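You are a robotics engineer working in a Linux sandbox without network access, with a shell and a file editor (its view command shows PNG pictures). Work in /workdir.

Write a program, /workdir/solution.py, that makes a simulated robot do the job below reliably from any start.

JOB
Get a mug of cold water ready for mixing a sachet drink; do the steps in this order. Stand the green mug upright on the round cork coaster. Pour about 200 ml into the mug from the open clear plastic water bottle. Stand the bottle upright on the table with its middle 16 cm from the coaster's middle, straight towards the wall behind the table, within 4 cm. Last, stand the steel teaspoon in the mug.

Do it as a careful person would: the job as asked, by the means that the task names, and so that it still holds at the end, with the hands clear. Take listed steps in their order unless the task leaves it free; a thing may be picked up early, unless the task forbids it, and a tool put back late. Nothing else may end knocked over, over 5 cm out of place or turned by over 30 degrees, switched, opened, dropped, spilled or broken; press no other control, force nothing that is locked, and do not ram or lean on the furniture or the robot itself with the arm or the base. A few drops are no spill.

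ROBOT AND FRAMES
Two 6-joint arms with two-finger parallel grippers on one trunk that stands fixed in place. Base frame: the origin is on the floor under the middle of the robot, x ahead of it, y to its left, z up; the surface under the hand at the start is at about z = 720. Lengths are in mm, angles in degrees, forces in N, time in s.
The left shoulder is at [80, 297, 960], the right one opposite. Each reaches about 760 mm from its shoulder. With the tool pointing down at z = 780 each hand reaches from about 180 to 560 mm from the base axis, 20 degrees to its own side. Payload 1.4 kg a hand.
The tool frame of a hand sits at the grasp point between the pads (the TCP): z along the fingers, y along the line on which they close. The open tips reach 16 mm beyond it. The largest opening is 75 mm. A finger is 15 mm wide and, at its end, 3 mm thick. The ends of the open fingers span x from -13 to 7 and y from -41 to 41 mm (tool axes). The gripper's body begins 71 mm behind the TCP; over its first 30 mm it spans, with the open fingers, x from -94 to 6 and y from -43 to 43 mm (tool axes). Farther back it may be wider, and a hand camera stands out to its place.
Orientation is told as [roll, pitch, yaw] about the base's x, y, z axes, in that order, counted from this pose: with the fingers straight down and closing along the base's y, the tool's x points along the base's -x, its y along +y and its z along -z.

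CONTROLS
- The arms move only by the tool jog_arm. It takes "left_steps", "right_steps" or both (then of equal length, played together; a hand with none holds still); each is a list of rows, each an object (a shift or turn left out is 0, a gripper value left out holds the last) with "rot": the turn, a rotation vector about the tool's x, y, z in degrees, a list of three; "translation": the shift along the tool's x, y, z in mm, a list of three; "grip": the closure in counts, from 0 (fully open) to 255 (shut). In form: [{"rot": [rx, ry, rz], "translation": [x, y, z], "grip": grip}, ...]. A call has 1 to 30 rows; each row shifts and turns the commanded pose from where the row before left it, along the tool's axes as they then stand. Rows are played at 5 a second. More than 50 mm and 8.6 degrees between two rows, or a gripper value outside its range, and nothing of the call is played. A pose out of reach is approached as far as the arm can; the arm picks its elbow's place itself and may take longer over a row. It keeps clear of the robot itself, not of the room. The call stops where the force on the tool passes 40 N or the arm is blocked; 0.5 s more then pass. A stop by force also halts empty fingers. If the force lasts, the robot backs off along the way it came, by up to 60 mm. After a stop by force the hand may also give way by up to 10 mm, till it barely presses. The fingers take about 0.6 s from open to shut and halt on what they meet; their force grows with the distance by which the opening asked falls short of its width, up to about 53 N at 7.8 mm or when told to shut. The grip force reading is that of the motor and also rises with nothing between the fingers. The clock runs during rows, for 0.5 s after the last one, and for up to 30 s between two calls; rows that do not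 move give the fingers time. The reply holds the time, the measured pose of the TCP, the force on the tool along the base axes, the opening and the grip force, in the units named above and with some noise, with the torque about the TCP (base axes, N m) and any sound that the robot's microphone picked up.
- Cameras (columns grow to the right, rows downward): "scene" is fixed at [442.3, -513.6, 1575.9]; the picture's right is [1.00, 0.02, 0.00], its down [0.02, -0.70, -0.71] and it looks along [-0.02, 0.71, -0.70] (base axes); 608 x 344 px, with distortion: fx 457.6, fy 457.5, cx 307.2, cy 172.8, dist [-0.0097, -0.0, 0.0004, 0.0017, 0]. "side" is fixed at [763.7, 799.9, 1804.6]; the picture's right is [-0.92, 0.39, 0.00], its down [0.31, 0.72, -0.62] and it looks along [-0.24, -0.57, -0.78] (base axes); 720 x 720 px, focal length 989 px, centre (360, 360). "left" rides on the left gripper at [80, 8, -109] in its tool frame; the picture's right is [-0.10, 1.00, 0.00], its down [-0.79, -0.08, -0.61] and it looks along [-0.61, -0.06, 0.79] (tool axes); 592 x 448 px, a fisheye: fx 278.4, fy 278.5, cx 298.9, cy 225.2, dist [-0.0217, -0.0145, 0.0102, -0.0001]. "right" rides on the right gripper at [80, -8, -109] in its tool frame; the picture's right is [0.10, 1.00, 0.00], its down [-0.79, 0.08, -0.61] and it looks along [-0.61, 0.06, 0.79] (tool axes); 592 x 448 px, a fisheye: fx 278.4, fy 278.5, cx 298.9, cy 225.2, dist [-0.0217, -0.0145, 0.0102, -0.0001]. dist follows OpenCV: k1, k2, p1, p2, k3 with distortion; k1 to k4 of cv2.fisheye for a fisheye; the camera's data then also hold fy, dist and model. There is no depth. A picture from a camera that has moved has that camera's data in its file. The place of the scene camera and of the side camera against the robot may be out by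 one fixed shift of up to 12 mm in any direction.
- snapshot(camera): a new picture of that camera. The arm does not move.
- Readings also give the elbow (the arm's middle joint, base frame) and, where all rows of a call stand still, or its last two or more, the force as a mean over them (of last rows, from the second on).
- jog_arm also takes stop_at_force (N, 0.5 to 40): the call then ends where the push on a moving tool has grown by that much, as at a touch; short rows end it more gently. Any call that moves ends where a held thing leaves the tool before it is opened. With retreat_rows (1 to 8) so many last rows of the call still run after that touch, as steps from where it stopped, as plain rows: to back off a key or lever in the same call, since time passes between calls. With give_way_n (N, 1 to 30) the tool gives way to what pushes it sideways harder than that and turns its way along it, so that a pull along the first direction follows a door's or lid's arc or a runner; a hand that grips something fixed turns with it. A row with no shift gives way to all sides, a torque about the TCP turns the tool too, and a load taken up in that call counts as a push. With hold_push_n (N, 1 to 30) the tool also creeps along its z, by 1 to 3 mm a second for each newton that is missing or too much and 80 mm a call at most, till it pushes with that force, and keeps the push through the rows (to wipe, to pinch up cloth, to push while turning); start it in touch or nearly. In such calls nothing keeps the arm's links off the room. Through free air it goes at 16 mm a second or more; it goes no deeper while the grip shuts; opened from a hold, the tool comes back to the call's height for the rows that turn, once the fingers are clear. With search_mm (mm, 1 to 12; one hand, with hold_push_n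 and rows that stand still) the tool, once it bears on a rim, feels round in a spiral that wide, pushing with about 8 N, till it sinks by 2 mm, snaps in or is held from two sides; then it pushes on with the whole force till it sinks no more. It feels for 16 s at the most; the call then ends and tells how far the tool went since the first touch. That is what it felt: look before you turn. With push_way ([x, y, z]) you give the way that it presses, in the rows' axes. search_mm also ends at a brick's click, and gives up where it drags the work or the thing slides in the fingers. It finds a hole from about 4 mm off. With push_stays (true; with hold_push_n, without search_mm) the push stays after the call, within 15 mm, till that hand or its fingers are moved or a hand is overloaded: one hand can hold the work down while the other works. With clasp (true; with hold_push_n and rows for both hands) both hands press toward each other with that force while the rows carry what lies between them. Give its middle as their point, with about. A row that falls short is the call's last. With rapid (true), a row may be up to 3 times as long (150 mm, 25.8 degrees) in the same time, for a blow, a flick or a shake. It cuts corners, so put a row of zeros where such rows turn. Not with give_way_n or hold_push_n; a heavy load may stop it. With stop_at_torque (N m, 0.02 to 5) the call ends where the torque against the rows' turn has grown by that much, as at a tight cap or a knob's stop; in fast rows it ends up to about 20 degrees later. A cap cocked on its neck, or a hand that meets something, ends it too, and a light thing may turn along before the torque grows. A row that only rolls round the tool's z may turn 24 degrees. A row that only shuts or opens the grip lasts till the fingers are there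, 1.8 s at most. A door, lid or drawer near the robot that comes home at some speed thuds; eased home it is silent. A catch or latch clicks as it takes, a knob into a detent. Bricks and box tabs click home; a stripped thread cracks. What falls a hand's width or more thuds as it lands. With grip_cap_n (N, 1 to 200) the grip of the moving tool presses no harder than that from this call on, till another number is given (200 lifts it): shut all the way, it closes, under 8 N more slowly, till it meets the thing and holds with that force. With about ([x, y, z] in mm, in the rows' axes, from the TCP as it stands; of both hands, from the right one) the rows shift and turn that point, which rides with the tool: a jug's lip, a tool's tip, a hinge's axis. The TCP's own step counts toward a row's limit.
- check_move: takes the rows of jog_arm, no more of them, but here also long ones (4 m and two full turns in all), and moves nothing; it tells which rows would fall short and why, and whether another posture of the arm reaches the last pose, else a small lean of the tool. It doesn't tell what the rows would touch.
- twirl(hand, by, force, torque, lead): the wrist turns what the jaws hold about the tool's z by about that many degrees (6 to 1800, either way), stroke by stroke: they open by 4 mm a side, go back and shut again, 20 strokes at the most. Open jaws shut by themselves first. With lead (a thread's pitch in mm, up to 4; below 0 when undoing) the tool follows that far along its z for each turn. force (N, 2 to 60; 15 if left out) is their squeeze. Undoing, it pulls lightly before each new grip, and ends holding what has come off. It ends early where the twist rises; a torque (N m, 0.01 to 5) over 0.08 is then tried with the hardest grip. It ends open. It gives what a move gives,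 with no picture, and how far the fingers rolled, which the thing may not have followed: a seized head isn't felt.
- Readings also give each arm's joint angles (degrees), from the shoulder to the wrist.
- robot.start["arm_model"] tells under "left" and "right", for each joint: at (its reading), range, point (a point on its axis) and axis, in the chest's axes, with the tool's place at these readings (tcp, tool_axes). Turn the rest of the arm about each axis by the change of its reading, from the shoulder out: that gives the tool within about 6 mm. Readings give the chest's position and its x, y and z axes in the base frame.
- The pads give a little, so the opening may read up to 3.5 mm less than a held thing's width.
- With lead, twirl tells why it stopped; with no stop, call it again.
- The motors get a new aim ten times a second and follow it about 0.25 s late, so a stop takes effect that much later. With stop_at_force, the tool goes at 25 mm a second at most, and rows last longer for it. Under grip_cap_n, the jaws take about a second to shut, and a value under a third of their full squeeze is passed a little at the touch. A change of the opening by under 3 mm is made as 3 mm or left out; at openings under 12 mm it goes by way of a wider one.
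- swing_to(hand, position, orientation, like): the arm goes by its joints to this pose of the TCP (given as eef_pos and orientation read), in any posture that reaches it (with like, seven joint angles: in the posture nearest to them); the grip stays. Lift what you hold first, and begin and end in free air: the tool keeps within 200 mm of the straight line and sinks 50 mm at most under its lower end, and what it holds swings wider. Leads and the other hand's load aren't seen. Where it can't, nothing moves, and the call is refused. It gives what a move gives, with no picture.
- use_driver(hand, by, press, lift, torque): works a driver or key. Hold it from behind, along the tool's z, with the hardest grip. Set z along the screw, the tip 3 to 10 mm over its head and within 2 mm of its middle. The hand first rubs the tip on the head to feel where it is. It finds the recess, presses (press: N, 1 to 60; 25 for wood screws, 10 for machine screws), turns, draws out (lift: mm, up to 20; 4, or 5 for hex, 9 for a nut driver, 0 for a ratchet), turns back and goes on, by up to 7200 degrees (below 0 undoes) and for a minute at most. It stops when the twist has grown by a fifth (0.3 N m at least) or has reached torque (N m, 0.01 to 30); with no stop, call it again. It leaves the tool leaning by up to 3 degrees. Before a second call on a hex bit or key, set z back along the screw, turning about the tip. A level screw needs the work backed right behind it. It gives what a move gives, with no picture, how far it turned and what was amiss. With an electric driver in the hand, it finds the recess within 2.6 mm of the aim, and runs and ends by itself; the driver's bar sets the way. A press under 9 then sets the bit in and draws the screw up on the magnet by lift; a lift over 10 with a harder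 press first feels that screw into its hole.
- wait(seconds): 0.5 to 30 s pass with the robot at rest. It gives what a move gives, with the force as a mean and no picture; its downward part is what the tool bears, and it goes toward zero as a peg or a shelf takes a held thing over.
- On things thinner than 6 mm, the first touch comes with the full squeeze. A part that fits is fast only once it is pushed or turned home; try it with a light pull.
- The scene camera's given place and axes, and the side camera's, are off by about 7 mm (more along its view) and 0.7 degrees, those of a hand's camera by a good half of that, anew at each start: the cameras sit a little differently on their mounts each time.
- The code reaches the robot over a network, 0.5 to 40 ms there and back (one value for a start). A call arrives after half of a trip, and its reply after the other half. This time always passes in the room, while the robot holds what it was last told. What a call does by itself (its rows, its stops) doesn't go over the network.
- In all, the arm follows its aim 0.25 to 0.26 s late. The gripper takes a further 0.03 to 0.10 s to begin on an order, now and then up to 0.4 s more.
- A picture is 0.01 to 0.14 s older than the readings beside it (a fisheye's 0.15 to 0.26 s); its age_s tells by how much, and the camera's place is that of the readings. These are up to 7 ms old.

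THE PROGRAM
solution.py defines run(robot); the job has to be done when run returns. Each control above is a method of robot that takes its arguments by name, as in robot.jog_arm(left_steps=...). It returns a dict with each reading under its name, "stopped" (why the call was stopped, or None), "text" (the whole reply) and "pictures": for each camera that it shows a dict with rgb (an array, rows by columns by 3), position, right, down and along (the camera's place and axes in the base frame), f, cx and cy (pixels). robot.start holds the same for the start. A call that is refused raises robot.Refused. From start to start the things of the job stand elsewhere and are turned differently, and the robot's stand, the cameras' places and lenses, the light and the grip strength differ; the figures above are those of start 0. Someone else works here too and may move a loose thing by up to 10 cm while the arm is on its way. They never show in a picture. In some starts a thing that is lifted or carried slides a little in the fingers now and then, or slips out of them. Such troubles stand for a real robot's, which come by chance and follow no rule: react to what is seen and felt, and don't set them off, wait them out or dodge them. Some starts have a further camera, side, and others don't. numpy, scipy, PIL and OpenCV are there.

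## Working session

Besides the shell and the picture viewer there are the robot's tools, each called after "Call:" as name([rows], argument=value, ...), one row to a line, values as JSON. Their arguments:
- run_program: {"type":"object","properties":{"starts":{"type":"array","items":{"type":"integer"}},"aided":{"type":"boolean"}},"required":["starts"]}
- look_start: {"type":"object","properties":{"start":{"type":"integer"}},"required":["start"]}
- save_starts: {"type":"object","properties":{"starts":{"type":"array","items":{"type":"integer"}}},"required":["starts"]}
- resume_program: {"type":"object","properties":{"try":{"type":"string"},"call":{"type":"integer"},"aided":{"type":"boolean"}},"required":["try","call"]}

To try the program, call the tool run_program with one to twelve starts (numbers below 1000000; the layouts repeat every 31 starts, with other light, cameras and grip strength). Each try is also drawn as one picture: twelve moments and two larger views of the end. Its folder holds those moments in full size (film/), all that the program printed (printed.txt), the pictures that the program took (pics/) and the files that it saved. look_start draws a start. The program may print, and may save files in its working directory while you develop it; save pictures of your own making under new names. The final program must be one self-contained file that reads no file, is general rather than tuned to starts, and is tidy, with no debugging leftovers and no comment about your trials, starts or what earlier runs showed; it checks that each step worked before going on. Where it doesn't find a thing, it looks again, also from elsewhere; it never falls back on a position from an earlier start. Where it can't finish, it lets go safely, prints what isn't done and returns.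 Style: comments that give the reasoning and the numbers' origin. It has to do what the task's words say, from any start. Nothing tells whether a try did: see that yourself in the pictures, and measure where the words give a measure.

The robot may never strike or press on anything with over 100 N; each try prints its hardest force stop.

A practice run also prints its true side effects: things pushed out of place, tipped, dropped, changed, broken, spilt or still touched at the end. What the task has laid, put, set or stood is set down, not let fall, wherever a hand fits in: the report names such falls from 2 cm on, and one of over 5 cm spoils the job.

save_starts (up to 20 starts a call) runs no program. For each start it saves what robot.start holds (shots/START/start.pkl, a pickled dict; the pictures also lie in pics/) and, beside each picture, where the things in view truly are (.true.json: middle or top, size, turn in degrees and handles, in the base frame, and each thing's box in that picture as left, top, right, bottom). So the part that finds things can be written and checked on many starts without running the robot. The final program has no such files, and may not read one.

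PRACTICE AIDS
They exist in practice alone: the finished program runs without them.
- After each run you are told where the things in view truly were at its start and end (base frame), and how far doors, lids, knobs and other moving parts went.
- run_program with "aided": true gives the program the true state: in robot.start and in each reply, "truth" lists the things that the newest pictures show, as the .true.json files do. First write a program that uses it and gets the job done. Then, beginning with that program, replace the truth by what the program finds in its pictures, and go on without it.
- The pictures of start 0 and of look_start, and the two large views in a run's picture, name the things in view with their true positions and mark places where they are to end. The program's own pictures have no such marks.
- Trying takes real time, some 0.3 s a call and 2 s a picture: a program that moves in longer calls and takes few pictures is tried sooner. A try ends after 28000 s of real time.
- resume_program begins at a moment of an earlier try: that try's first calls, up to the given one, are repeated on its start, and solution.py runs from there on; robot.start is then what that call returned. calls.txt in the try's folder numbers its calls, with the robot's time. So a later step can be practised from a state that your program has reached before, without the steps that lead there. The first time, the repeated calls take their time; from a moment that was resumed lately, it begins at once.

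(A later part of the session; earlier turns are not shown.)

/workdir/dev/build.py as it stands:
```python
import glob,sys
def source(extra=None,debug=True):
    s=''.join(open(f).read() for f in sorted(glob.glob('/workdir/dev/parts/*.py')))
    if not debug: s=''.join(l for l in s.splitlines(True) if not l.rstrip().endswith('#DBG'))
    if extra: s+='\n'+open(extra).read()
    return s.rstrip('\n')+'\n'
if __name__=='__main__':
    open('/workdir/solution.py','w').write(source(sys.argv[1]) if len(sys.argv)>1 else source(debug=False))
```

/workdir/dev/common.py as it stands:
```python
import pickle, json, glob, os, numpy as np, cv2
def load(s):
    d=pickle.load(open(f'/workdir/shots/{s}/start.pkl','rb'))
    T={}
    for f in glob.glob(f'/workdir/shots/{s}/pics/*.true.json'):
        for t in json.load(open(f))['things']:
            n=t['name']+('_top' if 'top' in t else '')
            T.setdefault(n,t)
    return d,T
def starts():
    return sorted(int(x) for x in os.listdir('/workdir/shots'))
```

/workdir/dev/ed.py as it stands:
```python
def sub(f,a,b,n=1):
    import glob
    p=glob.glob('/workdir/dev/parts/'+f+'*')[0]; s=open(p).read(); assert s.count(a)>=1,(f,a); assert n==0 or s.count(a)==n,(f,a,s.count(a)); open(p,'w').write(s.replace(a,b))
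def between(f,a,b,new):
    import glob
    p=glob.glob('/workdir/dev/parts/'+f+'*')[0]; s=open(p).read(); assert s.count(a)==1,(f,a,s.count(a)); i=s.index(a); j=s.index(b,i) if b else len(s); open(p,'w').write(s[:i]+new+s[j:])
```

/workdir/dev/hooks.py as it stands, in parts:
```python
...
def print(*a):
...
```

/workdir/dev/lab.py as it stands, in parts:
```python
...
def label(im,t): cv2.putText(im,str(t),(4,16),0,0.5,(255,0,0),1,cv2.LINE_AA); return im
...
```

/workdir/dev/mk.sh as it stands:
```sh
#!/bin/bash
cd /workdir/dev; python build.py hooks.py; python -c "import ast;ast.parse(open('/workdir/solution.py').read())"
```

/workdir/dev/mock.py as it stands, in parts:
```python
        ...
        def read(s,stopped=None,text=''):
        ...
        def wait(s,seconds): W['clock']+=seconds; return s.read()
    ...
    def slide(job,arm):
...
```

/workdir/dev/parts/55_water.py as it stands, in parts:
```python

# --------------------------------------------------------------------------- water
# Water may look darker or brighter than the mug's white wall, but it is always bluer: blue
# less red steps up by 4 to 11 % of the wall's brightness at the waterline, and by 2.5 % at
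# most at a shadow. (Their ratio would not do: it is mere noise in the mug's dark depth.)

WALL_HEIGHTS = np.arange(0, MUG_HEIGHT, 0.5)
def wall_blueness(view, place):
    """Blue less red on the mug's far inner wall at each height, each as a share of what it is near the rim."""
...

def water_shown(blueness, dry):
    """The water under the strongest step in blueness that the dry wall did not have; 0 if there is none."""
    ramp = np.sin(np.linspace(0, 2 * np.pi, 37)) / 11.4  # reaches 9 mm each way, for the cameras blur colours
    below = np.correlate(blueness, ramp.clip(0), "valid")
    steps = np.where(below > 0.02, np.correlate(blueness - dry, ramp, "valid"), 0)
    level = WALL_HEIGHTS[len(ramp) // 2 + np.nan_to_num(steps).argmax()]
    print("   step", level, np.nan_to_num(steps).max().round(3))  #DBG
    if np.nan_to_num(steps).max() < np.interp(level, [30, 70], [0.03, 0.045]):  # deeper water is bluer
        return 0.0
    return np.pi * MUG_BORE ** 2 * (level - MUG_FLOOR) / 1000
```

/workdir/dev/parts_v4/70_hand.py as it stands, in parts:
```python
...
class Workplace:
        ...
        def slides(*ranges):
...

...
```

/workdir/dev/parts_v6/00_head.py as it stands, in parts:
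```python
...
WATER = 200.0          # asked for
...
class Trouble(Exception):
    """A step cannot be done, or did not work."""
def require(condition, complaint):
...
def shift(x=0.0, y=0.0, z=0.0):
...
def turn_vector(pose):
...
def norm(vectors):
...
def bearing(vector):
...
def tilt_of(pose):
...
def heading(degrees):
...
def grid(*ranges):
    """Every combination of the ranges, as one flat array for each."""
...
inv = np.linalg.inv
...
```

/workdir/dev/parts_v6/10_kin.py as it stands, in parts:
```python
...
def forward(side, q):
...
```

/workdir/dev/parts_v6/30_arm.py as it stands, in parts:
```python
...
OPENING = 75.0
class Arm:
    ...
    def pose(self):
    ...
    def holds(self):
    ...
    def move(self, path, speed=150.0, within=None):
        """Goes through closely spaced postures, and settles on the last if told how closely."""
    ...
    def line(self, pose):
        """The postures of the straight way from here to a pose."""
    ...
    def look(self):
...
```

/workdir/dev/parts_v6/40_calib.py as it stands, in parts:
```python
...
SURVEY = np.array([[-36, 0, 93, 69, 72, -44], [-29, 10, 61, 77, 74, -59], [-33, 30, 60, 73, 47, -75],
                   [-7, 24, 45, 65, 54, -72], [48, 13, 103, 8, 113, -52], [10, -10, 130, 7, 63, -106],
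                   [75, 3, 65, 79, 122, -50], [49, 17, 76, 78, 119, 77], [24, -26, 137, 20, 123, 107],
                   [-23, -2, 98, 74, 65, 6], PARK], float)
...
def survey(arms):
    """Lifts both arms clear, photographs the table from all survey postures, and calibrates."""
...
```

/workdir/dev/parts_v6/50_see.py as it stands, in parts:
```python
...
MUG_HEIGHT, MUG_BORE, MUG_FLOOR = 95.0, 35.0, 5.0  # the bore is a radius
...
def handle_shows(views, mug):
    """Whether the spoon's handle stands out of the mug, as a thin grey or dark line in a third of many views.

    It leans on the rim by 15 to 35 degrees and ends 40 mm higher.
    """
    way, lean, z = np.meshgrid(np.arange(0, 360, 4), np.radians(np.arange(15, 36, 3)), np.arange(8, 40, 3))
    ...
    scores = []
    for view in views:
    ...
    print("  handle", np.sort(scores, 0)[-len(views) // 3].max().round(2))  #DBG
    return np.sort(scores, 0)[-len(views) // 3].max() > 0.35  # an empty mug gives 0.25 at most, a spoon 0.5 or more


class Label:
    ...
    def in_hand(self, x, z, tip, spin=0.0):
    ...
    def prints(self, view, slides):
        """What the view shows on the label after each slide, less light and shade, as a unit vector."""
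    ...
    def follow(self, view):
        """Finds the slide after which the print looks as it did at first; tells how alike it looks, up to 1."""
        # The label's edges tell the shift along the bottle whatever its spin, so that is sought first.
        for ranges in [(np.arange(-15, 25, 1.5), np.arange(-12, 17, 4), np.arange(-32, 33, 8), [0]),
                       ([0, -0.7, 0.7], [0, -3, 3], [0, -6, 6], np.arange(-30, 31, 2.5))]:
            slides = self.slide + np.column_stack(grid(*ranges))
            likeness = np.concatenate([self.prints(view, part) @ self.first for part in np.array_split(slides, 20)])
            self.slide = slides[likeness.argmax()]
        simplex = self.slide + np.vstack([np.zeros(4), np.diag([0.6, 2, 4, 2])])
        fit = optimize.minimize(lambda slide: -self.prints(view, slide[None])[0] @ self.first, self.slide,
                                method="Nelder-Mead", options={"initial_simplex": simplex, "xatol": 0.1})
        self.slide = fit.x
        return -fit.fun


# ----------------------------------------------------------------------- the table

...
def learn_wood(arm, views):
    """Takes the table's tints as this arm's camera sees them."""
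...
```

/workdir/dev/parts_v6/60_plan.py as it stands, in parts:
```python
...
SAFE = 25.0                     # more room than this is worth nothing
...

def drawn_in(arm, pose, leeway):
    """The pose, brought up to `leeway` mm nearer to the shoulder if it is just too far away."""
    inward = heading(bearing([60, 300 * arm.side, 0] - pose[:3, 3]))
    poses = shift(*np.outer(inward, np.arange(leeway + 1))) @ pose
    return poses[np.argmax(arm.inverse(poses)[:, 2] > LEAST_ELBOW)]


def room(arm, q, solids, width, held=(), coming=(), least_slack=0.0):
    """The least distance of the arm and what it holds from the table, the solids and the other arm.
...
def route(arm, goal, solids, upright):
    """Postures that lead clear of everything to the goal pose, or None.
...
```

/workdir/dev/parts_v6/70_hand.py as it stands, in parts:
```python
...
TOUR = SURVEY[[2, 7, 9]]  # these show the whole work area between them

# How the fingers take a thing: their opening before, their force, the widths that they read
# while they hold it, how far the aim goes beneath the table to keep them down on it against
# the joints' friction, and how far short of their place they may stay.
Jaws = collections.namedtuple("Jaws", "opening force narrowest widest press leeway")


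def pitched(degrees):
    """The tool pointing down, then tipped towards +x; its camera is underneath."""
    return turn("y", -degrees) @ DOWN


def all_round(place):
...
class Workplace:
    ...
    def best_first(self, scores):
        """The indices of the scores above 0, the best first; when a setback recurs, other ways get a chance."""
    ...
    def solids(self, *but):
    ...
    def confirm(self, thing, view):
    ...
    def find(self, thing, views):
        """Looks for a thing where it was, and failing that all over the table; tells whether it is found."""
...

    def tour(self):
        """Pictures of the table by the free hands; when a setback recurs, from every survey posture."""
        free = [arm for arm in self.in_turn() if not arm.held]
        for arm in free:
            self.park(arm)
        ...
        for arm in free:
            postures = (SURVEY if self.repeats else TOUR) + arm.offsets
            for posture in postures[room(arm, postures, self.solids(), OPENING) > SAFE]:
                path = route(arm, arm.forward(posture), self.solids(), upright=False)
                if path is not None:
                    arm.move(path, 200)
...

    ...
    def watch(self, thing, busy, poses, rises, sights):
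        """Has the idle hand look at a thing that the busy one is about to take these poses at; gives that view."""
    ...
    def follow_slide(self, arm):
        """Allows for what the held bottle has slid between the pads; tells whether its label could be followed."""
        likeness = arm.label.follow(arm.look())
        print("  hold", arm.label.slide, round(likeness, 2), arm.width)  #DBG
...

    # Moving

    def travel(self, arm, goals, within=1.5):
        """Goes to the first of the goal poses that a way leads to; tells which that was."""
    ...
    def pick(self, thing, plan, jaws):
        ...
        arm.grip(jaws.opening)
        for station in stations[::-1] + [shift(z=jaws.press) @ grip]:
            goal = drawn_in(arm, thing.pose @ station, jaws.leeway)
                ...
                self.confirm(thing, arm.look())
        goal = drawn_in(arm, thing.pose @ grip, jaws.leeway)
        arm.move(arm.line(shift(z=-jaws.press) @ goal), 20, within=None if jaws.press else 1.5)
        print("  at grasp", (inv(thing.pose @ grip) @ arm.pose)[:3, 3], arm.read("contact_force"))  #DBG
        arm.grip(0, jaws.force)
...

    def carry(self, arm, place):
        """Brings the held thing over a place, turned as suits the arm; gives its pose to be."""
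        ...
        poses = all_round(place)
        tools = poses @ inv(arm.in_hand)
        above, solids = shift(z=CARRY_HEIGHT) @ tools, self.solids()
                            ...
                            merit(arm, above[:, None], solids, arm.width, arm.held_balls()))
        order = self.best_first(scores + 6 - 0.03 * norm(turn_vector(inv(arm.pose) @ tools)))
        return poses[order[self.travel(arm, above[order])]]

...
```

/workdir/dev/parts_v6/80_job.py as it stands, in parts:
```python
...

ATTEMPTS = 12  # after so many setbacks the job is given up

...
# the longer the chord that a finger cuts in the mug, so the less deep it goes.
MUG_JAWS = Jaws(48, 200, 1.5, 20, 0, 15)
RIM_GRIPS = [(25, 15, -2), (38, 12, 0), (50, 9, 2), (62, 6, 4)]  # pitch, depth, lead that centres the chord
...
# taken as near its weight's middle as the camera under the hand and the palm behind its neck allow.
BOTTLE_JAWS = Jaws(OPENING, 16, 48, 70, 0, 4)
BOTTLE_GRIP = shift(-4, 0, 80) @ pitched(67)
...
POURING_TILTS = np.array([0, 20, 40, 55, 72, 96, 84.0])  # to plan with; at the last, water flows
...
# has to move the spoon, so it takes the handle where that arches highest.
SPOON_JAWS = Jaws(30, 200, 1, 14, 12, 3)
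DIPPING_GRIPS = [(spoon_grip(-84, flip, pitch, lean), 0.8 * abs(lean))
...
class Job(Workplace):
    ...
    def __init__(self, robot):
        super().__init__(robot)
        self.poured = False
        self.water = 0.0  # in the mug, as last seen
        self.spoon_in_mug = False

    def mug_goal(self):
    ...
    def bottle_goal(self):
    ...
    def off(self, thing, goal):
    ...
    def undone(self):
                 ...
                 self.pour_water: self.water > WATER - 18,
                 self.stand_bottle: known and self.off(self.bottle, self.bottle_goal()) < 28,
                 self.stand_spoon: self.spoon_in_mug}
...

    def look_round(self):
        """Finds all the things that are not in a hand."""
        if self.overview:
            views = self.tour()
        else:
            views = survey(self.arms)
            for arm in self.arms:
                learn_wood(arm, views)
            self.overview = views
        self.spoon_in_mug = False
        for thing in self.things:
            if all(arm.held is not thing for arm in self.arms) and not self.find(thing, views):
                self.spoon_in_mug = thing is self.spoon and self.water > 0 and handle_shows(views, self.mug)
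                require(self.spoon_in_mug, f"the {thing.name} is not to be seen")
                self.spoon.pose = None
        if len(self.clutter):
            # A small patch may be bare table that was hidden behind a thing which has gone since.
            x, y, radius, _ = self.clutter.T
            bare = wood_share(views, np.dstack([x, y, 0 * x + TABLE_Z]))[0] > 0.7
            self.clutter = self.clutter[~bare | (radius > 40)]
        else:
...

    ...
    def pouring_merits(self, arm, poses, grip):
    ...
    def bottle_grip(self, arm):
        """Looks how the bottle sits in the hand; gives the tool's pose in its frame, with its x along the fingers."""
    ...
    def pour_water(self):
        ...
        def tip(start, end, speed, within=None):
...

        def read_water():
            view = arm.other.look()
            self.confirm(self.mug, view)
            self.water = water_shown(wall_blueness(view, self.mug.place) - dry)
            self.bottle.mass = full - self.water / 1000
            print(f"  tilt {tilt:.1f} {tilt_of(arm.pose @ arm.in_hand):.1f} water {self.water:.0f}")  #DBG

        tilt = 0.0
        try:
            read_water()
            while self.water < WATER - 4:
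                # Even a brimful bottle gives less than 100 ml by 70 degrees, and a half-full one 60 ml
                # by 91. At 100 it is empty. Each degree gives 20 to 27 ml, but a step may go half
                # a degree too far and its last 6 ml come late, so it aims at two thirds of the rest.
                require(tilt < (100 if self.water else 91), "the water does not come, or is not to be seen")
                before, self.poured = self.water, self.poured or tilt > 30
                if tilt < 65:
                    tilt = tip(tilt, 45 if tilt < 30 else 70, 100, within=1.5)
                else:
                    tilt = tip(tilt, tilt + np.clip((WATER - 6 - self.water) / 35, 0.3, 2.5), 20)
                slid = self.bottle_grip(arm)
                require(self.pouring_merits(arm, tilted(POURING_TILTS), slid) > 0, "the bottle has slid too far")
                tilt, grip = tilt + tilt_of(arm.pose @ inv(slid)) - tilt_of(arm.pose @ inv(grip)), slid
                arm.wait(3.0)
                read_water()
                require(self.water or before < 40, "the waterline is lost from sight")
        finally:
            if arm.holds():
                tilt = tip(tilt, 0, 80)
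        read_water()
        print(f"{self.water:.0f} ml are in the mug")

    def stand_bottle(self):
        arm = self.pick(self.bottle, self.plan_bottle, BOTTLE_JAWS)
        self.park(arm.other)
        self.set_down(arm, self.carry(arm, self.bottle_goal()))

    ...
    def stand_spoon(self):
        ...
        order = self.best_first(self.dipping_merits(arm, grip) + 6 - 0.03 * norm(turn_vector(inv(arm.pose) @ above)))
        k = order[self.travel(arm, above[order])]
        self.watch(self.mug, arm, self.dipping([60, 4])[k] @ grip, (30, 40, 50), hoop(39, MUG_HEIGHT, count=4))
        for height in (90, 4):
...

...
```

```bash
cd /workdir/dev; cat > e4.py <<'E'
from ed import *
between('55','def water_shown(blueness, dry):',None,'''def water_shown(blueness, dry):
    """The water under the strongest step in blueness that the dry wall did not have; 0 if there is none."""
    ramp = np.sin(np.linspace(0, 2 * np.pi, 37))  # reaches 9 mm each way, for the cameras blur colours
    ramp /= ramp.clip(0).sum()
    bluish = np.correlate(blueness, ramp.clip(0), "valid") > 0.02
    steps = np.nan_to_num(np.correlate(blueness - dry, ramp, "valid")) * bluish
    level = WALL_HEIGHTS[len(ramp) // 2 + steps.argmax()]
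    print("   step", level, steps.max().round(3))  #DBG
    least = np.interp(level, [30, 70], [0.03, 0.045])  # deeper water is bluer
    return np.pi * MUG_BORE ** 2 * (level - MUG_FLOOR) / 1000 if steps.max() > least else 0.0
''')
sub('55','''by 4 to 11 % of the wall's brightness at the waterline, and by 2.5 % at
# most at a shadow.''','''by 4 to 11 % of the wall's brightness at the waterline, and by about 2 %
# at a shadow.''')
between('80','        def read_water():','    def stand_bottle','''        def read_water():
            view = arm.other.look()
            self.confirm(self.mug, view)
            self.water = water_shown(wall_blueness(view, self.mug.place), dry)
            self.bottle.mass = full - self.water / 1000
            print(f"  tilt {tilt:.1f} {tilt_of(arm.pose @ arm.in_hand):.1f} water {self.water:.0f}")  #DBG

        tilt = 0.0
        try:
            while True:
                before, slid = self.water, self.bottle_grip(arm)
                require(self.pouring_merits(arm, tilted(POURING_TILTS), slid) > 0, "the bottle has slid too far")
                tilt, grip = tilt + tilt_of(arm.pose @ inv(slid)) - tilt_of(arm.pose @ inv(grip)), slid
                arm.wait(3.0)  # the flow dies down
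                read_water()
                require(self.water or before < 40, "the waterline is lost from sight")
                if self.water > WATER - 4:
                    break
                # Even a brimful bottle gives less than 100 ml by 70 degrees, and a half-full one 60 ml
                # by 91. At 100 it is empty. Each degree gives 20 to 27 ml, but a step may go half
                # a degree too far and its last 6 ml come late, so it aims at two thirds of the rest.
                require(tilt < (100 if self.water else 91), "the water does not come, or is not to be seen")
                self.poured = self.poured or tilt > 30
                if tilt < 65:
                    tilt = tip(tilt, 45 if tilt < 30 else 70, 100, within=1.5)
                else:
                    tilt = tip(tilt, tilt + np.clip((WATER - 6 - self.water) / 35, 0.3, 2.5), 20)
        finally:
            if arm.holds():
                tilt = tip(tilt, 0, 80)
        read_water()
        print(f"{self.water:.0f} ml are in the mug")

''')
# label
sub('50','''        for ranges in [(np.arange(-15, 25, 1.5),''','''        slide = self.slide
        for ranges in [(np.arange(-15, 47, 1.5),''')
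sub('50','''            slides = self.slide + np.column_stack(grid(*ranges))''','''            slides = slide + np.column_stack(grid(*ranges))''')
between('50','            self.slide = slides[likeness.argmax()]','\n\n# ------','''            slide = slides[likeness.argmax()]
        simplex = slide + np.vstack([np.zeros(4), np.diag([0.6, 2, 4, 2])])
        fit = optimize.minimize(lambda slide: -self.prints(view, slide[None])[0] @ self.first, slide,
                                method="Nelder-Mead", options={"initial_simplex": simplex, "xatol": 0.1})
        print("  hold", fit.x, round(-fit.fun, 2), view.width)  #DBG
        if -fit.fun > 0.55:  # the right fit gives a likeness of 0.8 or more
            self.slide = fit.x
        return self.slide is fit.x
''')
sub('50','tells how alike it looks, up to 1.','tells whether there is one.')
between('70','        likeness = arm.label.follow(arm.look())','    # Moving','''        followed = arm.label.follow(arm.look())
        arm.in_hand = arm.label.in_hand(*arm.label.slide[:3])
        return followed

''')
# press
sub('70','''        goal = drawn_in(arm, thing.pose @ grip, jaws.leeway)
        arm.move(arm.line(shift(z=-jaws.press) @ goal), 20, within=None if jaws.press else 1.5)
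''','''        goal, free = drawn_in(arm, thing.pose @ grip, jaws.leeway), arm.read("contact_force")[2]
        for depth in jaws.presses:
            arm.move(arm.line(shift(z=-depth) @ goal), 20, within=None if depth else 1.5)
            if arm.read("contact_force")[2] > free + 7:  # more than friction shows: it bears on the table
                break
''')
sub('70','stations[::-1] + [shift(z=jaws.press) @ grip]','stations[::-1] + [shift(z=max(jaws.presses)) @ grip]')
between('70','# How the fingers take a thing','\n\ndef pitched','''# How the fingers take a thing: their opening before, their force, the widths that they read
# while they hold it, how far short of their place they may stay, and by what steps the aim
# goes beneath the table to keep them down on it against the joints' friction.
Jaws = collections.namedtuple("Jaws", "opening force narrowest widest leeway presses", defaults=[(0,)])
''')
sub('80','Jaws(48, 200, 1.5, 20, 0, 15)','Jaws(48, 200, 1.5, 20, 15)')
sub('80','Jaws(OPENING, 16, 48, 70, 0, 4)','Jaws(OPENING, 16, 48, 70, 4)')
sub('80','Jaws(30, 200, 1, 14, 12, 3)','Jaws(30, 200, 1, 14, 3, presses=(4, 8, 12))')
# carry
between('70','    def carry(self, arm, place):','        tools = poses @ inv(arm.in_hand)','''    def carry(self, arm, place, leeway=0):
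        """Brings the held thing over a place, turned as suits the arm; gives its pose to be.

        Near the end of its reach the arm may stay up to `leeway` mm short.
        """
        if arm.label:
            self.follow_slide(arm)
        shorts = np.arange(0, leeway + 1, 6)
        poses = np.concatenate([all_round(place + short * inward(arm, place)) for short in shorts])
''')
sub('70','''        order = self.best_first(scores + 6 - 0.03 * norm(turn_vector(inv(arm.pose) @ tools)))
''','''        scores += 9 - 0.03 * norm(turn_vector(inv(arm.pose) @ tools)) - 0.15 * norm(poses[:, :3, 3] - place)
        order = self.best_first(scores)
''')
sub('60','''def drawn_in(arm, pose, leeway):''','''def inward(arm, place):
    """The level direction from a place towards the arm's shoulder."""
    return heading(bearing([60, 300 * arm.side, 0] - place))


def drawn_in(arm, pose, leeway):''')
sub('60','''    inward = heading(bearing([60, 300 * arm.side, 0] - pose[:3, 3]))
    poses = shift(*np.outer(inward, np.arange(leeway + 1))) @ pose''','''    poses = shift(*np.outer(inward(arm, pose[:3, 3]), np.arange(leeway + 1))) @ pose''')
sub('80','self.carry(arm, self.bottle_goal()))','self.carry(arm, self.bottle_goal(), leeway=18))')
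sub('80','self.off(self.bottle, self.bottle_goal()) < 28','self.off(self.bottle, self.bottle_goal()) < 32')
# look_round
between('70','    def tour(self):','        free = [arm','''    def tour(self, postures):
        """Pictures of the table by the free hands, from those of the postures that have room."""
''')
sub('70','''            postures = (SURVEY if self.repeats else TOUR) + arm.offsets
            for posture in postures[room(arm, postures, self.solids(), OPENING) > SAFE]:
                path = route(arm, arm.forward(posture), self.solids(), upright=False)
''','''            for posture in postures[room(arm, postures + arm.offsets, self.solids(), OPENING) > SAFE]:
                path = route(arm, arm.forward(posture + arm.offsets), self.solids(), upright=False)
''')
between('80','    def look_round(self):','        if len(self.clutter):','''    def look_round(self):
        """Finds all the things that are not in a hand, looking from more postures if need be."""
        if self.overview:
            views = self.tour(SURVEY if self.repeats else TOUR)
        else:
            views = survey(self.arms)
            for arm in self.arms:
                learn_wood(arm, views)
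            self.overview = views
        missing = [thing for thing in self.things
                   if all(arm.held is not thing for arm in self.arms) and not self.find(thing, views)]
        if missing and len(views) <= 2 * len(TOUR):
            views = self.tour(SURVEY)
            missing = [thing for thing in missing if not self.find(thing, views)]
        self.spoon_in_mug = self.dipped and missing == [self.spoon] and handle_shows(views, self.mug)
        if self.spoon_in_mug:
            self.spoon.pose = None
        elif missing:
            raise Trouble(f"the {missing[0].name} is not to be seen")
''')
sub('80','''        self.poured = False
        self.water = 0.0  # in the mug, as last seen
        self.spoon_in_mug = False
''','''        self.poured = self.dipped = False  # whether water, or the spoon, may have got into the mug
        self.water, self.spoon_in_mug = 0.0, False  # what is in the mug, as last seen
''')
sub('80','''        k = order[self.travel(arm, above[order])]
        self.watch(''','''        self.dipped = True
        k = order[self.travel(arm, above[order])]
        self.watch(''')
sub('50','> 0.35  # an empty mug gives 0.25 at most, a spoon 0.5 or more','> 0.42  # a spoon gives about 0.6, an empty mug about 0.35')
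sub('80','ATTEMPTS = 12','ATTEMPTS = 20')
E
python e4.py && ./mk.sh && cat all.sh && python mock.py "[0,15]" None 2>&1 | tail -30
```

```text
#!/bin/bash
export OMP_NUM_THREADS=1 OPENBLAS_NUM_THREADS=1
for t in "$@"; do echo "== $t"; python mock.py "range(31)" "$t" 2>&1; done
Traceback (most recent call last):
  File "/workdir/dev/mock.py", line 108, in trial
    try: S.run(robot)
         ~~~~~^^^^^^^
  File "solution_src", line 1620, in run
  File "solution_src", line 1401, in work
  File "/workdir/dev/mock.py", line 104, in g
    def g(s): W['phase']=ph; return f(s)
                                    ~^^^
  File "solution_src", line 1511, in pour_water
  File "solution_src", line 1500, in read_water
TypeError: trial.<locals>.<lambda>() takes 1 positional argument but 2 were given
0 BAD (0, 0, 257, 156) t 181 pics 41 cpu 6  {} []
Traceback (most recent call last):
  File "/workdir/dev/mock.py", line 108, in trial
    try: S.run(robot)
         ~~~~~^^^^^^^
  File "solution_src", line 1620, in run
  File "solution_src", line 1401, in work
  File "/workdir/dev/mock.py", line 104, in g
    def g(s): W['phase']=ph; return f(s)
                                    ~^^^
  File "solution_src", line 1511, in pour_water
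  File "solution_src", line 1500, in read_water
TypeError: trial.<locals>.<lambda>() takes 1 positional argument but 2 were given
15 BAD (0, 0, 225, 116) t 185 pics 39 cpu 5  {} []
```

```bash
cd /workdir/dev; cat mock.py
```

```text
"""Kinematic stand-in for the robot: tests logic and planning only."""
import sys,types,time,warnings,numpy as np,build,traceback
from common import load
from v8 import truepose
warnings.simplefilter('error',RuntimeWarning)
def trial(k,trouble=None,seed=0,verbose=False,hooks=False):
    S=types.ModuleType('S'); out=[]
    S.__dict__['print']=(lambda *a,**kw:(out.append(' '.join(map(str,a))),print(*a) if verbose else 0))
    exec(compile(build.source('hooks.py' if hooks else None),'solution_src','exec'),S.__dict__)
    np.set_printoptions(precision=1,suppress=True)
    for n in('BENDING','LOAD_BENDING','PLAY','FRICTION','SOFTNESS'): getattr(S,n)[:]=0
    rng=np.random.default_rng(seed+k); d,T=load(k); shift,turn,inv,norm=S.shift,S.turn,S.inv,S.norm
    P={n:truepose(T,n) for n in('coaster','mug','bottle','spoon')}; W=dict(water=0,bottle=rng.uniform(330,430),clock=0,pics=0,fired=False,phase='')
    TH=dict(mug=S.make_mug(),coaster=S.make_coaster(),bottle=S.make_bottle(),spoon=S.make_spoon())
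    lid=np.array(T['lid']['centre'][:2]) if 'lid' in T else np.array(T['kettle base']['centre'][:2])+[-180,230] if 'kettle base' in T else np.array([550,-200.]); kb=lid+[180,-230]
    clutter=dict(lid=(*lid,16,733),base=(*kb,94,745),kettle=(*(kb+[100,182]),83,937),saucer=(*(kb+[28,607]),75,790))
    seen=np.array([(*lid,23,750),(*kb,108,785),(*(kb+[105,172]),92,975),(*(kb+[25,607]),80,810),(*(kb+[10,735]),43,755)],float)
    S.find_clutter=lambda *a:seen
    worst={}
    def water_left(tilt):
        z=np.arange(3.5,213); r=np.interp(z,[137,190],[31.5,11.5]); l=(((213-z)/np.tan(np.radians(max(tilt,1)))-11.5)/r).clip(-1,1)
        return (r**2*(np.arccos(-l)+l*np.sqrt(1-l**2))).sum()/1000
    class A:
        def __init__(s,n): s.name=n; s.side=1 if n=='left' else -1; s.q=np.array(d[n+'_joint angles'])[S.JOINTS]; s.aim=S.forward(s.side,s.q); s.w=75.; s.held=None; s.base=np.eye(4)
    class R:
        class Refused(Exception): pass
        def __init__(s): s.a={n:A(n) for n in('left','right')}; s.start=s.read(); s.start['pictures']=d['pictures']
        def read(s,stopped=None,text=''):
            o=dict(stopped=stopped,clock=W['clock'],text=text)
            for n,a in s.a.items():
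                p=S.forward(a.side,a.q)
                with warnings.catch_warnings():
                    warnings.simplefilter('ignore'); e=S.Rotation.from_matrix((p@S.DOWN)[:3,:3]).as_euler('xyz',degrees=True)
                o.update({n+'_eef_pos':p[:3,3],n+'_orientation':e,n+'_joint angles':np.insert(a.q,2,0),n+'_grip_width':a.w,n+'_contact_force':[0,0,0],n+'_finger_force':0})
            return o
        def wait(s,seconds): W['clock']+=seconds; return s.read()
        def snapshot(s,camera): W['pics']+=1; return dict(pictures={camera:d['pictures'][camera]})
        def jog_arm(s,left_steps=None,right_steps=None,grip_cap_n=None):
            a=s.a['left' if left_steps else 'right']; b=s.a['right' if left_steps else 'left']; rows=left_steps or right_steps; assert 1<=len(rows)<=30; W['clock']+=0.5+len(rows)/5
            for r in rows:
                if 'grip' in r:
                    w=75*(1-r['grip']/255); p=S.forward(a.side,a.q)
                    if w<1:
                        a.w=0
                        for n,pt,tol,wd in(('mug',(0,0,85),45,7),('bottle',(0,0,S.BOTTLE_GRIP[2,3]),15,57),('spoon',(-68,0,10),28,6)):
                            if norm(S.apply(P[n],[pt])[0]-p[:3,3])<tol: a.held=n; a.rel=inv(p)@P[n]; a.w=wd; a.rows=0
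                    else:
                        a.w=w
                        if a.held=='mug': P['mug']=shift(*(np.interp(180-S.tilt_of(p),[38,50,62],[4,9,18])*S.heading(S.bearing(p[:3,2]))))@P['mug']
                        if a.held and not(a.held=='spoon' and S.tilt_of(P['spoon'])>45): settle(a.held)
                        a.held=None
                    continue
                assert norm(np.array(r['translation']))<=50 and norm(np.array(r['rot']))<=8.6
                a.aim=a.aim@S.make_pose(r['translation'],S.Rotation.from_rotvec(r['rot'],degrees=True)); q=S.inverse(a.side,a.aim)
                assert np.isfinite(q).all(); a.q=q.clip(*S.LIMITS.T); p=S.forward(a.side,a.q)
                if abs(q-a.q).max()>1: a.aim=p; return s.read(None,'out of reach')
                if a.held:
                    P[a.held]=p@a.rel; a.rows+=1
                    if trouble==('slip',a.held) and not W['fired'] and a.rows>rng.integers(6,25):
                        W['fired']=True; settle(a.held); a.held=None; a.w=0; a.aim=p; return s.read('left the tool')
                    if trouble==('slide',a.held) and not W['fired'] and a.rows>rng.integers(6,60): W['fired']=True; a.rel=shift(5,0,0)@turn('y',-9)@a.rel
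                    if a.held=='bottle':
                        flow=max(0,W['bottle']-water_left(S.tilt_of(P['bottle']))); W['bottle']-=flow; W['water']+=flow
                        if flow: worst['lip']=min(worst.get('lip',99),35-norm((S.apply(P['bottle'],[(0,0,213)])[0]-P['mug'][:3,3])[:2]))
                if trouble and trouble[0]=='move' and not W['fired'] and p[2,3]<980 and norm(p[:3,3]-P[trouble[1]][:3,3]-[0,0,80])<230 and W['phase']==trouble[2]:
                    n=trouble[1]
                    for _ in range(200):
                        new=shift(*(rng.uniform(40,100)*S.heading(rng.uniform(0,360))))@P[n]; ms=S.solids_of(TH[n],new)
                        os=[x for m in P if m!=n and m!=a.held for x in S.solids_of(TH[m],P[m])]+list(clutter.values())
                        if new[0,3]>290 and min(norm(np.subtract(x[:2],y[:2]))-x[2]-y[2] for x in ms for y in os)>20: P[n]=new; W['fired']=True; break
                held=S.carried(a.rel,TH[a.held].balls) if a.held else ()
                c=S.cover(a,a.q,a.w,held); c,rad=c[:,:3],c[:,3]
                sol={n:S.solids_of(TH[n],P[n]) for n in P if n not in(a.held,b.held) and n!=W['phase'] and not(W['phase']=='spoon' and n=='mug') and not(n=='coaster' and W['phase']=='mug') and S.tilt_of(P[n])<45}
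                sol.update({n:[x] for n,x in clutter.items()})
                for n,xs in sol.items():
                    for x,y,rr,top in xs:
                        g=(np.hypot((np.hypot(c[:,0]-x,c[:,1]-y)-rr).clip(0),(c[:,2]-top).clip(0))-rad).min(); key=W['phase']+':'+n; worst[key]=min(worst.get(key,999),g)
                c2=S.cover(b,b.q,b.w,S.carried(b.rel,TH[b.held].balls) if b.held else ()); c2,r2=c2[:,:3],c2[:,3]; worst['arms']=min(worst.get('arms',999),(S.cdist(c,c2)-r2-rad[:,None]).min())
            return s.read()
    def settle(n): P[n]=S.stood(P[n],720+6*(n=='mug' and norm((P[n]-P['coaster'])[:2,3])<50))
    def search(th,views,xs,ys,level):
        p=P[th.name]; seen=any(norm(v.pixels(p[:3,3]+th.middle)-v.centre)<270 and 0<v.pixels(p[:3,3]+th.middle)[1]<448 for v in views)
        ok=seen and S.tilt_of(p)<45 and xs[0]-8<p[0,3]<xs[-1]+8 and ys[0]-8<p[1,3]<ys[-1]+8
        return (S.stood(p,level) if th.fixed else shift(*p[:2,3],level)) if ok else shift(xs[0],ys[0],level),0.7*ok
    S.Thing.search=search; S.calibrate=lambda a,v:0; S.learn_wood=lambda a,v:0
    S.wall_blueness=lambda v,p:np.zeros(3); S.water_shown=lambda b:W['water']*(W['water']>20)
    P0=dict(P)
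    def bare(views,pts):
        os=[x for m in P0 for x in S.solids_of(TH[m],P0[m])]+list(clutter.values())
        return (np.min([norm(pts[...,:2]-x[:2])-x[2] for x in os],0)>0)&(pts[...,0]>kb[0]-455)&((pts[...,1]<kb[1]+850)|(pts[...,0]>kb[0]-170))
    S.wood_share=bare
    def slide(job,arm):
        arm.look(); a=robot.a[arm.name]
        if a.held:
            rel=a.rel if arm.held.fixed else a.rel@turn('z',S.bearing((inv(a.rel)@arm.in_hand)[:3,0]))
            if norm(S.turn_vector(inv(rel)@arm.in_hand))>3: arm.in_hand=rel
        return True
    S.Workplace.follow_slide=slide
    S.handle_shows=lambda *a:norm((P['spoon']-P['mug'])[:2,3])<35
    S.Label=lambda *a:1
    for n,ph in(('place_mug','mug'),('pour_water','bottle'),('stand_bottle','bottle'),('stand_spoon','spoon')):
        def wrap(f,ph):
            @S.functools.wraps(f)
            def g(s): W['phase']=ph; return f(s)
            return g
        setattr(S.Job,n,wrap(getattr(S.Job,n),ph))
    robot=R(); t=time.process_time()
    try: S.run(robot)
    except Exception: traceback.print_exc()
    res=(round(norm((P['mug']-P['coaster'])[:2,3])),round(W['water']),round(norm((P['bottle']-P['coaster'])[:2,3]-[160,0])),round(norm((P['spoon']-P['mug'])[:2,3])))
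    good=res[0]<15 and 180<res[1]<225 and res[2]<30 and res[3]<35
    print(k,'ok ' if good else 'BAD',res,'t',round(W['clock']),'pics',W['pics'],'cpu',round(time.process_time()-t),'fired'*W['fired'],{a:round(b) for a,b in worst.items() if b<(22 if a=='arms' else 10)},[o[9:60] for o in out if o.startswith('setback')][:4],flush=True)
if __name__=='__main__':
    for k in eval(sys.argv[1]): trial(k,eval(sys.argv[2]) if len(sys.argv)>2 else None,verbose='-v' in sys.argv,hooks='-h' in sys.argv)
```

```bash
cd /workdir/dev; sed -i 's/S.water_shown=lambda b:/S.water_shown=lambda b,dry:/' mock.py; export OMP_NUM_THREADS=1; (python mock.py "range(0,31,2)" None > m1.txt 2>&1 &  python mock.py "range(1,31,2)" None > m2.txt 2>&1; wait); cat m1.txt m2.txt
```

```text
0 ok  (0, 203, 12, 9) t 443 pics 105 cpu 10  {} []
2 ok  (0, 198, 6, 9) t 442 pics 105 cpu 10  {'mug:bottle': 7} []
4 ok  (0, 200, 6, 9) t 437 pics 103 cpu 13  {} []
6 ok  (0, 201, 0, 9) t 442 pics 103 cpu 11  {} []
8 ok  (0, 199, 0, 9) t 436 pics 103 cpu 12  {} []
10 ok  (0, 200, 0, 9) t 434 pics 103 cpu 11  {'arms': 12} []
12 ok  (0, 198, 18, 9) t 492 pics 113 cpu 14  {} []
14 ok  (0, 198, 0, 9) t 488 pics 111 cpu 16  {} []
16 ok  (0, 202, 18, 9) t 494 pics 113 cpu 14  {} []
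18 ok  (0, 200, 0, 9) t 442 pics 105 cpu 11  {} []
20 ok  (0, 198, 0, 9) t 436 pics 104 cpu 11  {} []
22 ok  (0, 199, 0, 9) t 434 pics 103 cpu 10  {} []
24 ok  (0, 199, 0, 9) t 495 pics 113 cpu 14  {} []
26 ok  (0, 201, 0, 9) t 436 pics 105 cpu 10  {} []
28 ok  (0, 199, 0, 9) t 491 pics 111 cpu 11  {} []
30 ok  (0, 197, 0, 9) t 445 pics 103 cpu 9  {} []
1 ok  (0, 201, 0, 9) t 437 pics 105 cpu 10  {} []
3 ok  (0, 202, 0, 9) t 442 pics 107 cpu 11  {} []
5 ok  (0, 198, 6, 9) t 492 pics 111 cpu 13  {} []
7 ok  (0, 203, 0, 9) t 515 pics 111 cpu 11  {} []
9 ok  (0, 199, 0, 9) t 445 pics 102 cpu 10  {} []
11 ok  (0, 202, 0, 9) t 444 pics 107 cpu 11  {} []
13 ok  (0, 199, 6, 9) t 487 pics 109 cpu 12  {} []
15 ok  (0, 196, 0, 9) t 452 pics 101 cpu 11  {} []
17 ok  (0, 198, 0, 9) t 434 pics 101 cpu 12  {} []
19 ok  (0, 200, 0, 9) t 433 pics 105 cpu 11  {} []
21 ok  (0, 198, 0, 9) t 438 pics 103 cpu 12  {} []
23 ok  (0, 197, 6, 9) t 433 pics 103 cpu 11  {'arms': 9} []
25 ok  (0, 196, 0, 9) t 443 pics 104 cpu 10  {} []
27 ok  (0, 197, 0, 9) t 436 pics 102 cpu 10  {'spoon:bottle': 7} []
29 ok  (0, 201, 0, 9) t 448 pics 107 cpu 12  {'arms': 19} []
```

```bash
cd /workdir/dev; python - <<'E'
from ed import *
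sub('70','- 0.15 * norm(poses[:, :3, 3] - place)','- 0.25 * norm(poses[:, :3, 3] - place)')
sub('70','scores += 9 - 0.03','scores += 10 - 0.03')
E
./mk.sh; df -h /workdir | tail -1; du -sh /workdir/runs
```

```text
/dev/vda        252G  6.7G   75G   9% /
4.4G	/workdir/runs
```

Call:
run_program(starts=[51,52,53,54], aided=true)

```text
start 51: the program ran to its end; ended at 625 s after 427 calls; force stops 0; side effects: none; picture: runs/027_start51/film.png
truly, at the start (base frame, mm): mug middle [539.0, 136.0, 767.0], turned 55.0 degrees; coaster top [397.0, 2.0, 726.0], turned -90.0 degrees; water bottle middle [382.0, -141.0, 826.0], turned -157.0 degrees; pale worktable top top [627.0, -290.0, 720.0], turned -90.0 degrees; teaspoon middle [517.0, 288.0, 727.0], turned -38.0 degrees; coaster middle [397.0, 2.0, 723.0], turned -90.0 degrees; lid middle [550.0, -200.0, 726.0], turned -90.0 degrees
truly, at the end (base frame, mm): mug middle [409.0, 12.0, 773.0], turned 38.0 degrees; coaster top [397.0, 2.0, 726.0], turned -90.0 degrees; water bottle middle [558.0, 4.0, 826.0], turned -172.0 degrees; pale worktable top top [627.0, -290.0, 720.0], turned -90.0 degrees; teaspoon middle [412.0, 13.0, 796.0], turned -148.0 degrees
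truly, parts that move: kettle switch turns from 0 (shut) to 14 (open) degrees: 0 at the start, 0 to 0 on the way, 0 at the end; kettle lid turns from 0 (shut) to 78 (open) degrees: -0 at the start, -0 to -0 on the way, -0 at the end
calibrated on 3215 matches, 0.30 px left over
196 ml are in the mug
done: the mug is 0 mm off the coaster's middle, the bottle 2 mm off its place

start 52: the program ran to its end; ended at 867 s after 571 calls; force stops 0; side effects: none; picture: runs/027_start52/film.png
truly, at the start (base frame, mm): mug middle [718.0, -55.0, 767.0], turned -76.0 degrees; coaster top [471.0, -143.0, 726.0], turned -90.0 degrees; water bottle middle [471.0, -244.0, 826.0], turned -170.0 degrees; pale worktable top top [627.0, -340.0, 720.0], turned -90.0 degrees; teaspoon middle [421.0, 0.0, 727.0], turned 0.0 degrees; coaster middle [471.0, -143.0, 723.0], turned -90.0 degrees; lid middle [550.0, -250.0, 726.0], turned -90.0 degrees
truly, at the end (base frame, mm): mug middle [467.0, -164.0, 773.0], turned -114.0 degrees; coaster top [471.0, -143.0, 726.0], turned -90.0 degrees; water bottle middle [632.0, -145.0, 826.0], turned -170.0 degrees; pale worktable top top [627.0, -340.0, 720.0], turned -90.0 degrees; teaspoon middle [488.0, -166.0, 797.0], turned 131.0 degrees
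truly, parts that move: kettle switch turns from 0 (shut) to 14 (open) degrees: 0 at the start, 0 to 0 on the way, 0 at the end; kettle lid turns from 0 (shut) to 78 (open) degrees: -0 at the start, -0 to -0 on the way, -0 at the end
calibrated on 3080 matches, 0.33 px left over
setback: no way to take hold of the bottle
setback: no way to take hold of the bottle
setback: no way to take hold of the bottle
192 ml are in the mug
done: the mug is 8 mm off the coaster's middle, the bottle 2 mm off its place

start 53: the program ran to its end; ended at 2483 s after 1738 calls; force stops 0; side effects: none; picture: runs/027_start53/film.png
truly, at the start (base frame, mm): mug middle [507.0, -77.0, 767.0], turned 30.0 degrees; coaster top [349.0, -7.0, 726.0], turned -90.0 degrees; water bottle middle [350.0, -217.0, 826.0], turned 57.0 degrees; pale worktable top top [627.0, -290.0, 720.0], turned -90.0 degrees; teaspoon middle [501.0, 213.0, 727.0], turned -147.0 degrees; coaster middle [349.0, -7.0, 723.0], turned -90.0 degrees; lid middle [550.0, -200.0, 726.0], turned -90.0 degrees
truly, at the end (base frame, mm): mug middle [363.0, 8.0, 773.0], turned 51.0 degrees; coaster top [349.0, -7.0, 726.0], turned -90.0 degrees; water bottle middle [511.0, -3.0, 826.0], turned 26.0 degrees; pale worktable top top [627.0, -290.0, 720.0], turned -90.0 degrees; teaspoon middle [355.0, -18.0, 792.0], turned 90.0 degrees
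truly, parts that move: kettle switch turns from 0 (shut) to 14 (open) degrees: 0 at the start, 0 to 0 on the way, 0 at the end; kettle lid turns from 0 (shut) to 78 (open) degrees: -0 at the start, -0 to -0 on the way, -0 at the end
calibrated on 2755 matches, 0.34 px left over
190 ml are in the mug
setback: the left hand has lost its hold
setback: the spoon is not to be seen
setback: the spoon is not to be seen
setback: the spoon is not to be seen
setback: the spoon is not to be seen
setback: the spoon is not to be seen
setback: the spoon is not to be seen
setback: the spoon is not to be seen
setback: the spoon is not to be seen
setback: the spoon is not to be seen
setback: the spoon is not to be seen
setback: the spoon is not to be seen
setback: the spoon is not to be seen
setback: the spoon is not to be seen
setback: the spoon is not to be seen
setback: the spoon is not to be seen
setback: the spoon is not to be seen
setback: the spoon is not to be seen
setback: the spoon is not to be seen
setback: the spoon is not to be seen
not done: stand spoon

start 54: the program ran to its end; ended at 660 s after 444 calls; force stops 0; side effects: none; picture: runs/027_start54/film.png
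truly, at the start (base frame, mm): mug middle [611.0, 16.0, 767.0], turned -157.0 degrees; coaster top [419.0, -71.0, 726.0], turned -90.0 degrees; water bottle middle [432.0, -215.0, 826.0], turned 97.0 degrees; pale worktable top top [627.0, -290.0, 720.0], turned -90.0 degrees; teaspoon middle [397.0, 123.0, 727.0], turned 76.0 degrees; coaster middle [419.0, -71.0, 723.0], turned -90.0 degrees; lid middle [550.0, -200.0, 726.0], turned -90.0 degrees
truly, at the end (base frame, mm): mug middle [412.0, -82.0, 773.0], turned -155.0 degrees; coaster top [419.0, -72.0, 726.0], turned -90.0 degrees; water bottle middle [578.0, -72.0, 826.0], turned 98.0 degrees; pale worktable top top [627.0, -290.0, 720.0], turned -90.0 degrees; teaspoon middle [443.0, -93.0, 798.0], turned 131.0 degrees
truly, parts that move: kettle switch turns from 0 (shut) to 14 (open) degrees: 0 at the start, 0 to 0 on the way, 0 at the end; kettle lid turns from 0 (shut) to 78 (open) degrees: -0 at the start, -0 to -0 on the way, -0 at the end
calibrated on 2516 matches, 0.33 px left over
194 ml are in the mug
done: the mug is 10 mm off the coaster's middle, the bottle 4 mm off its place
```

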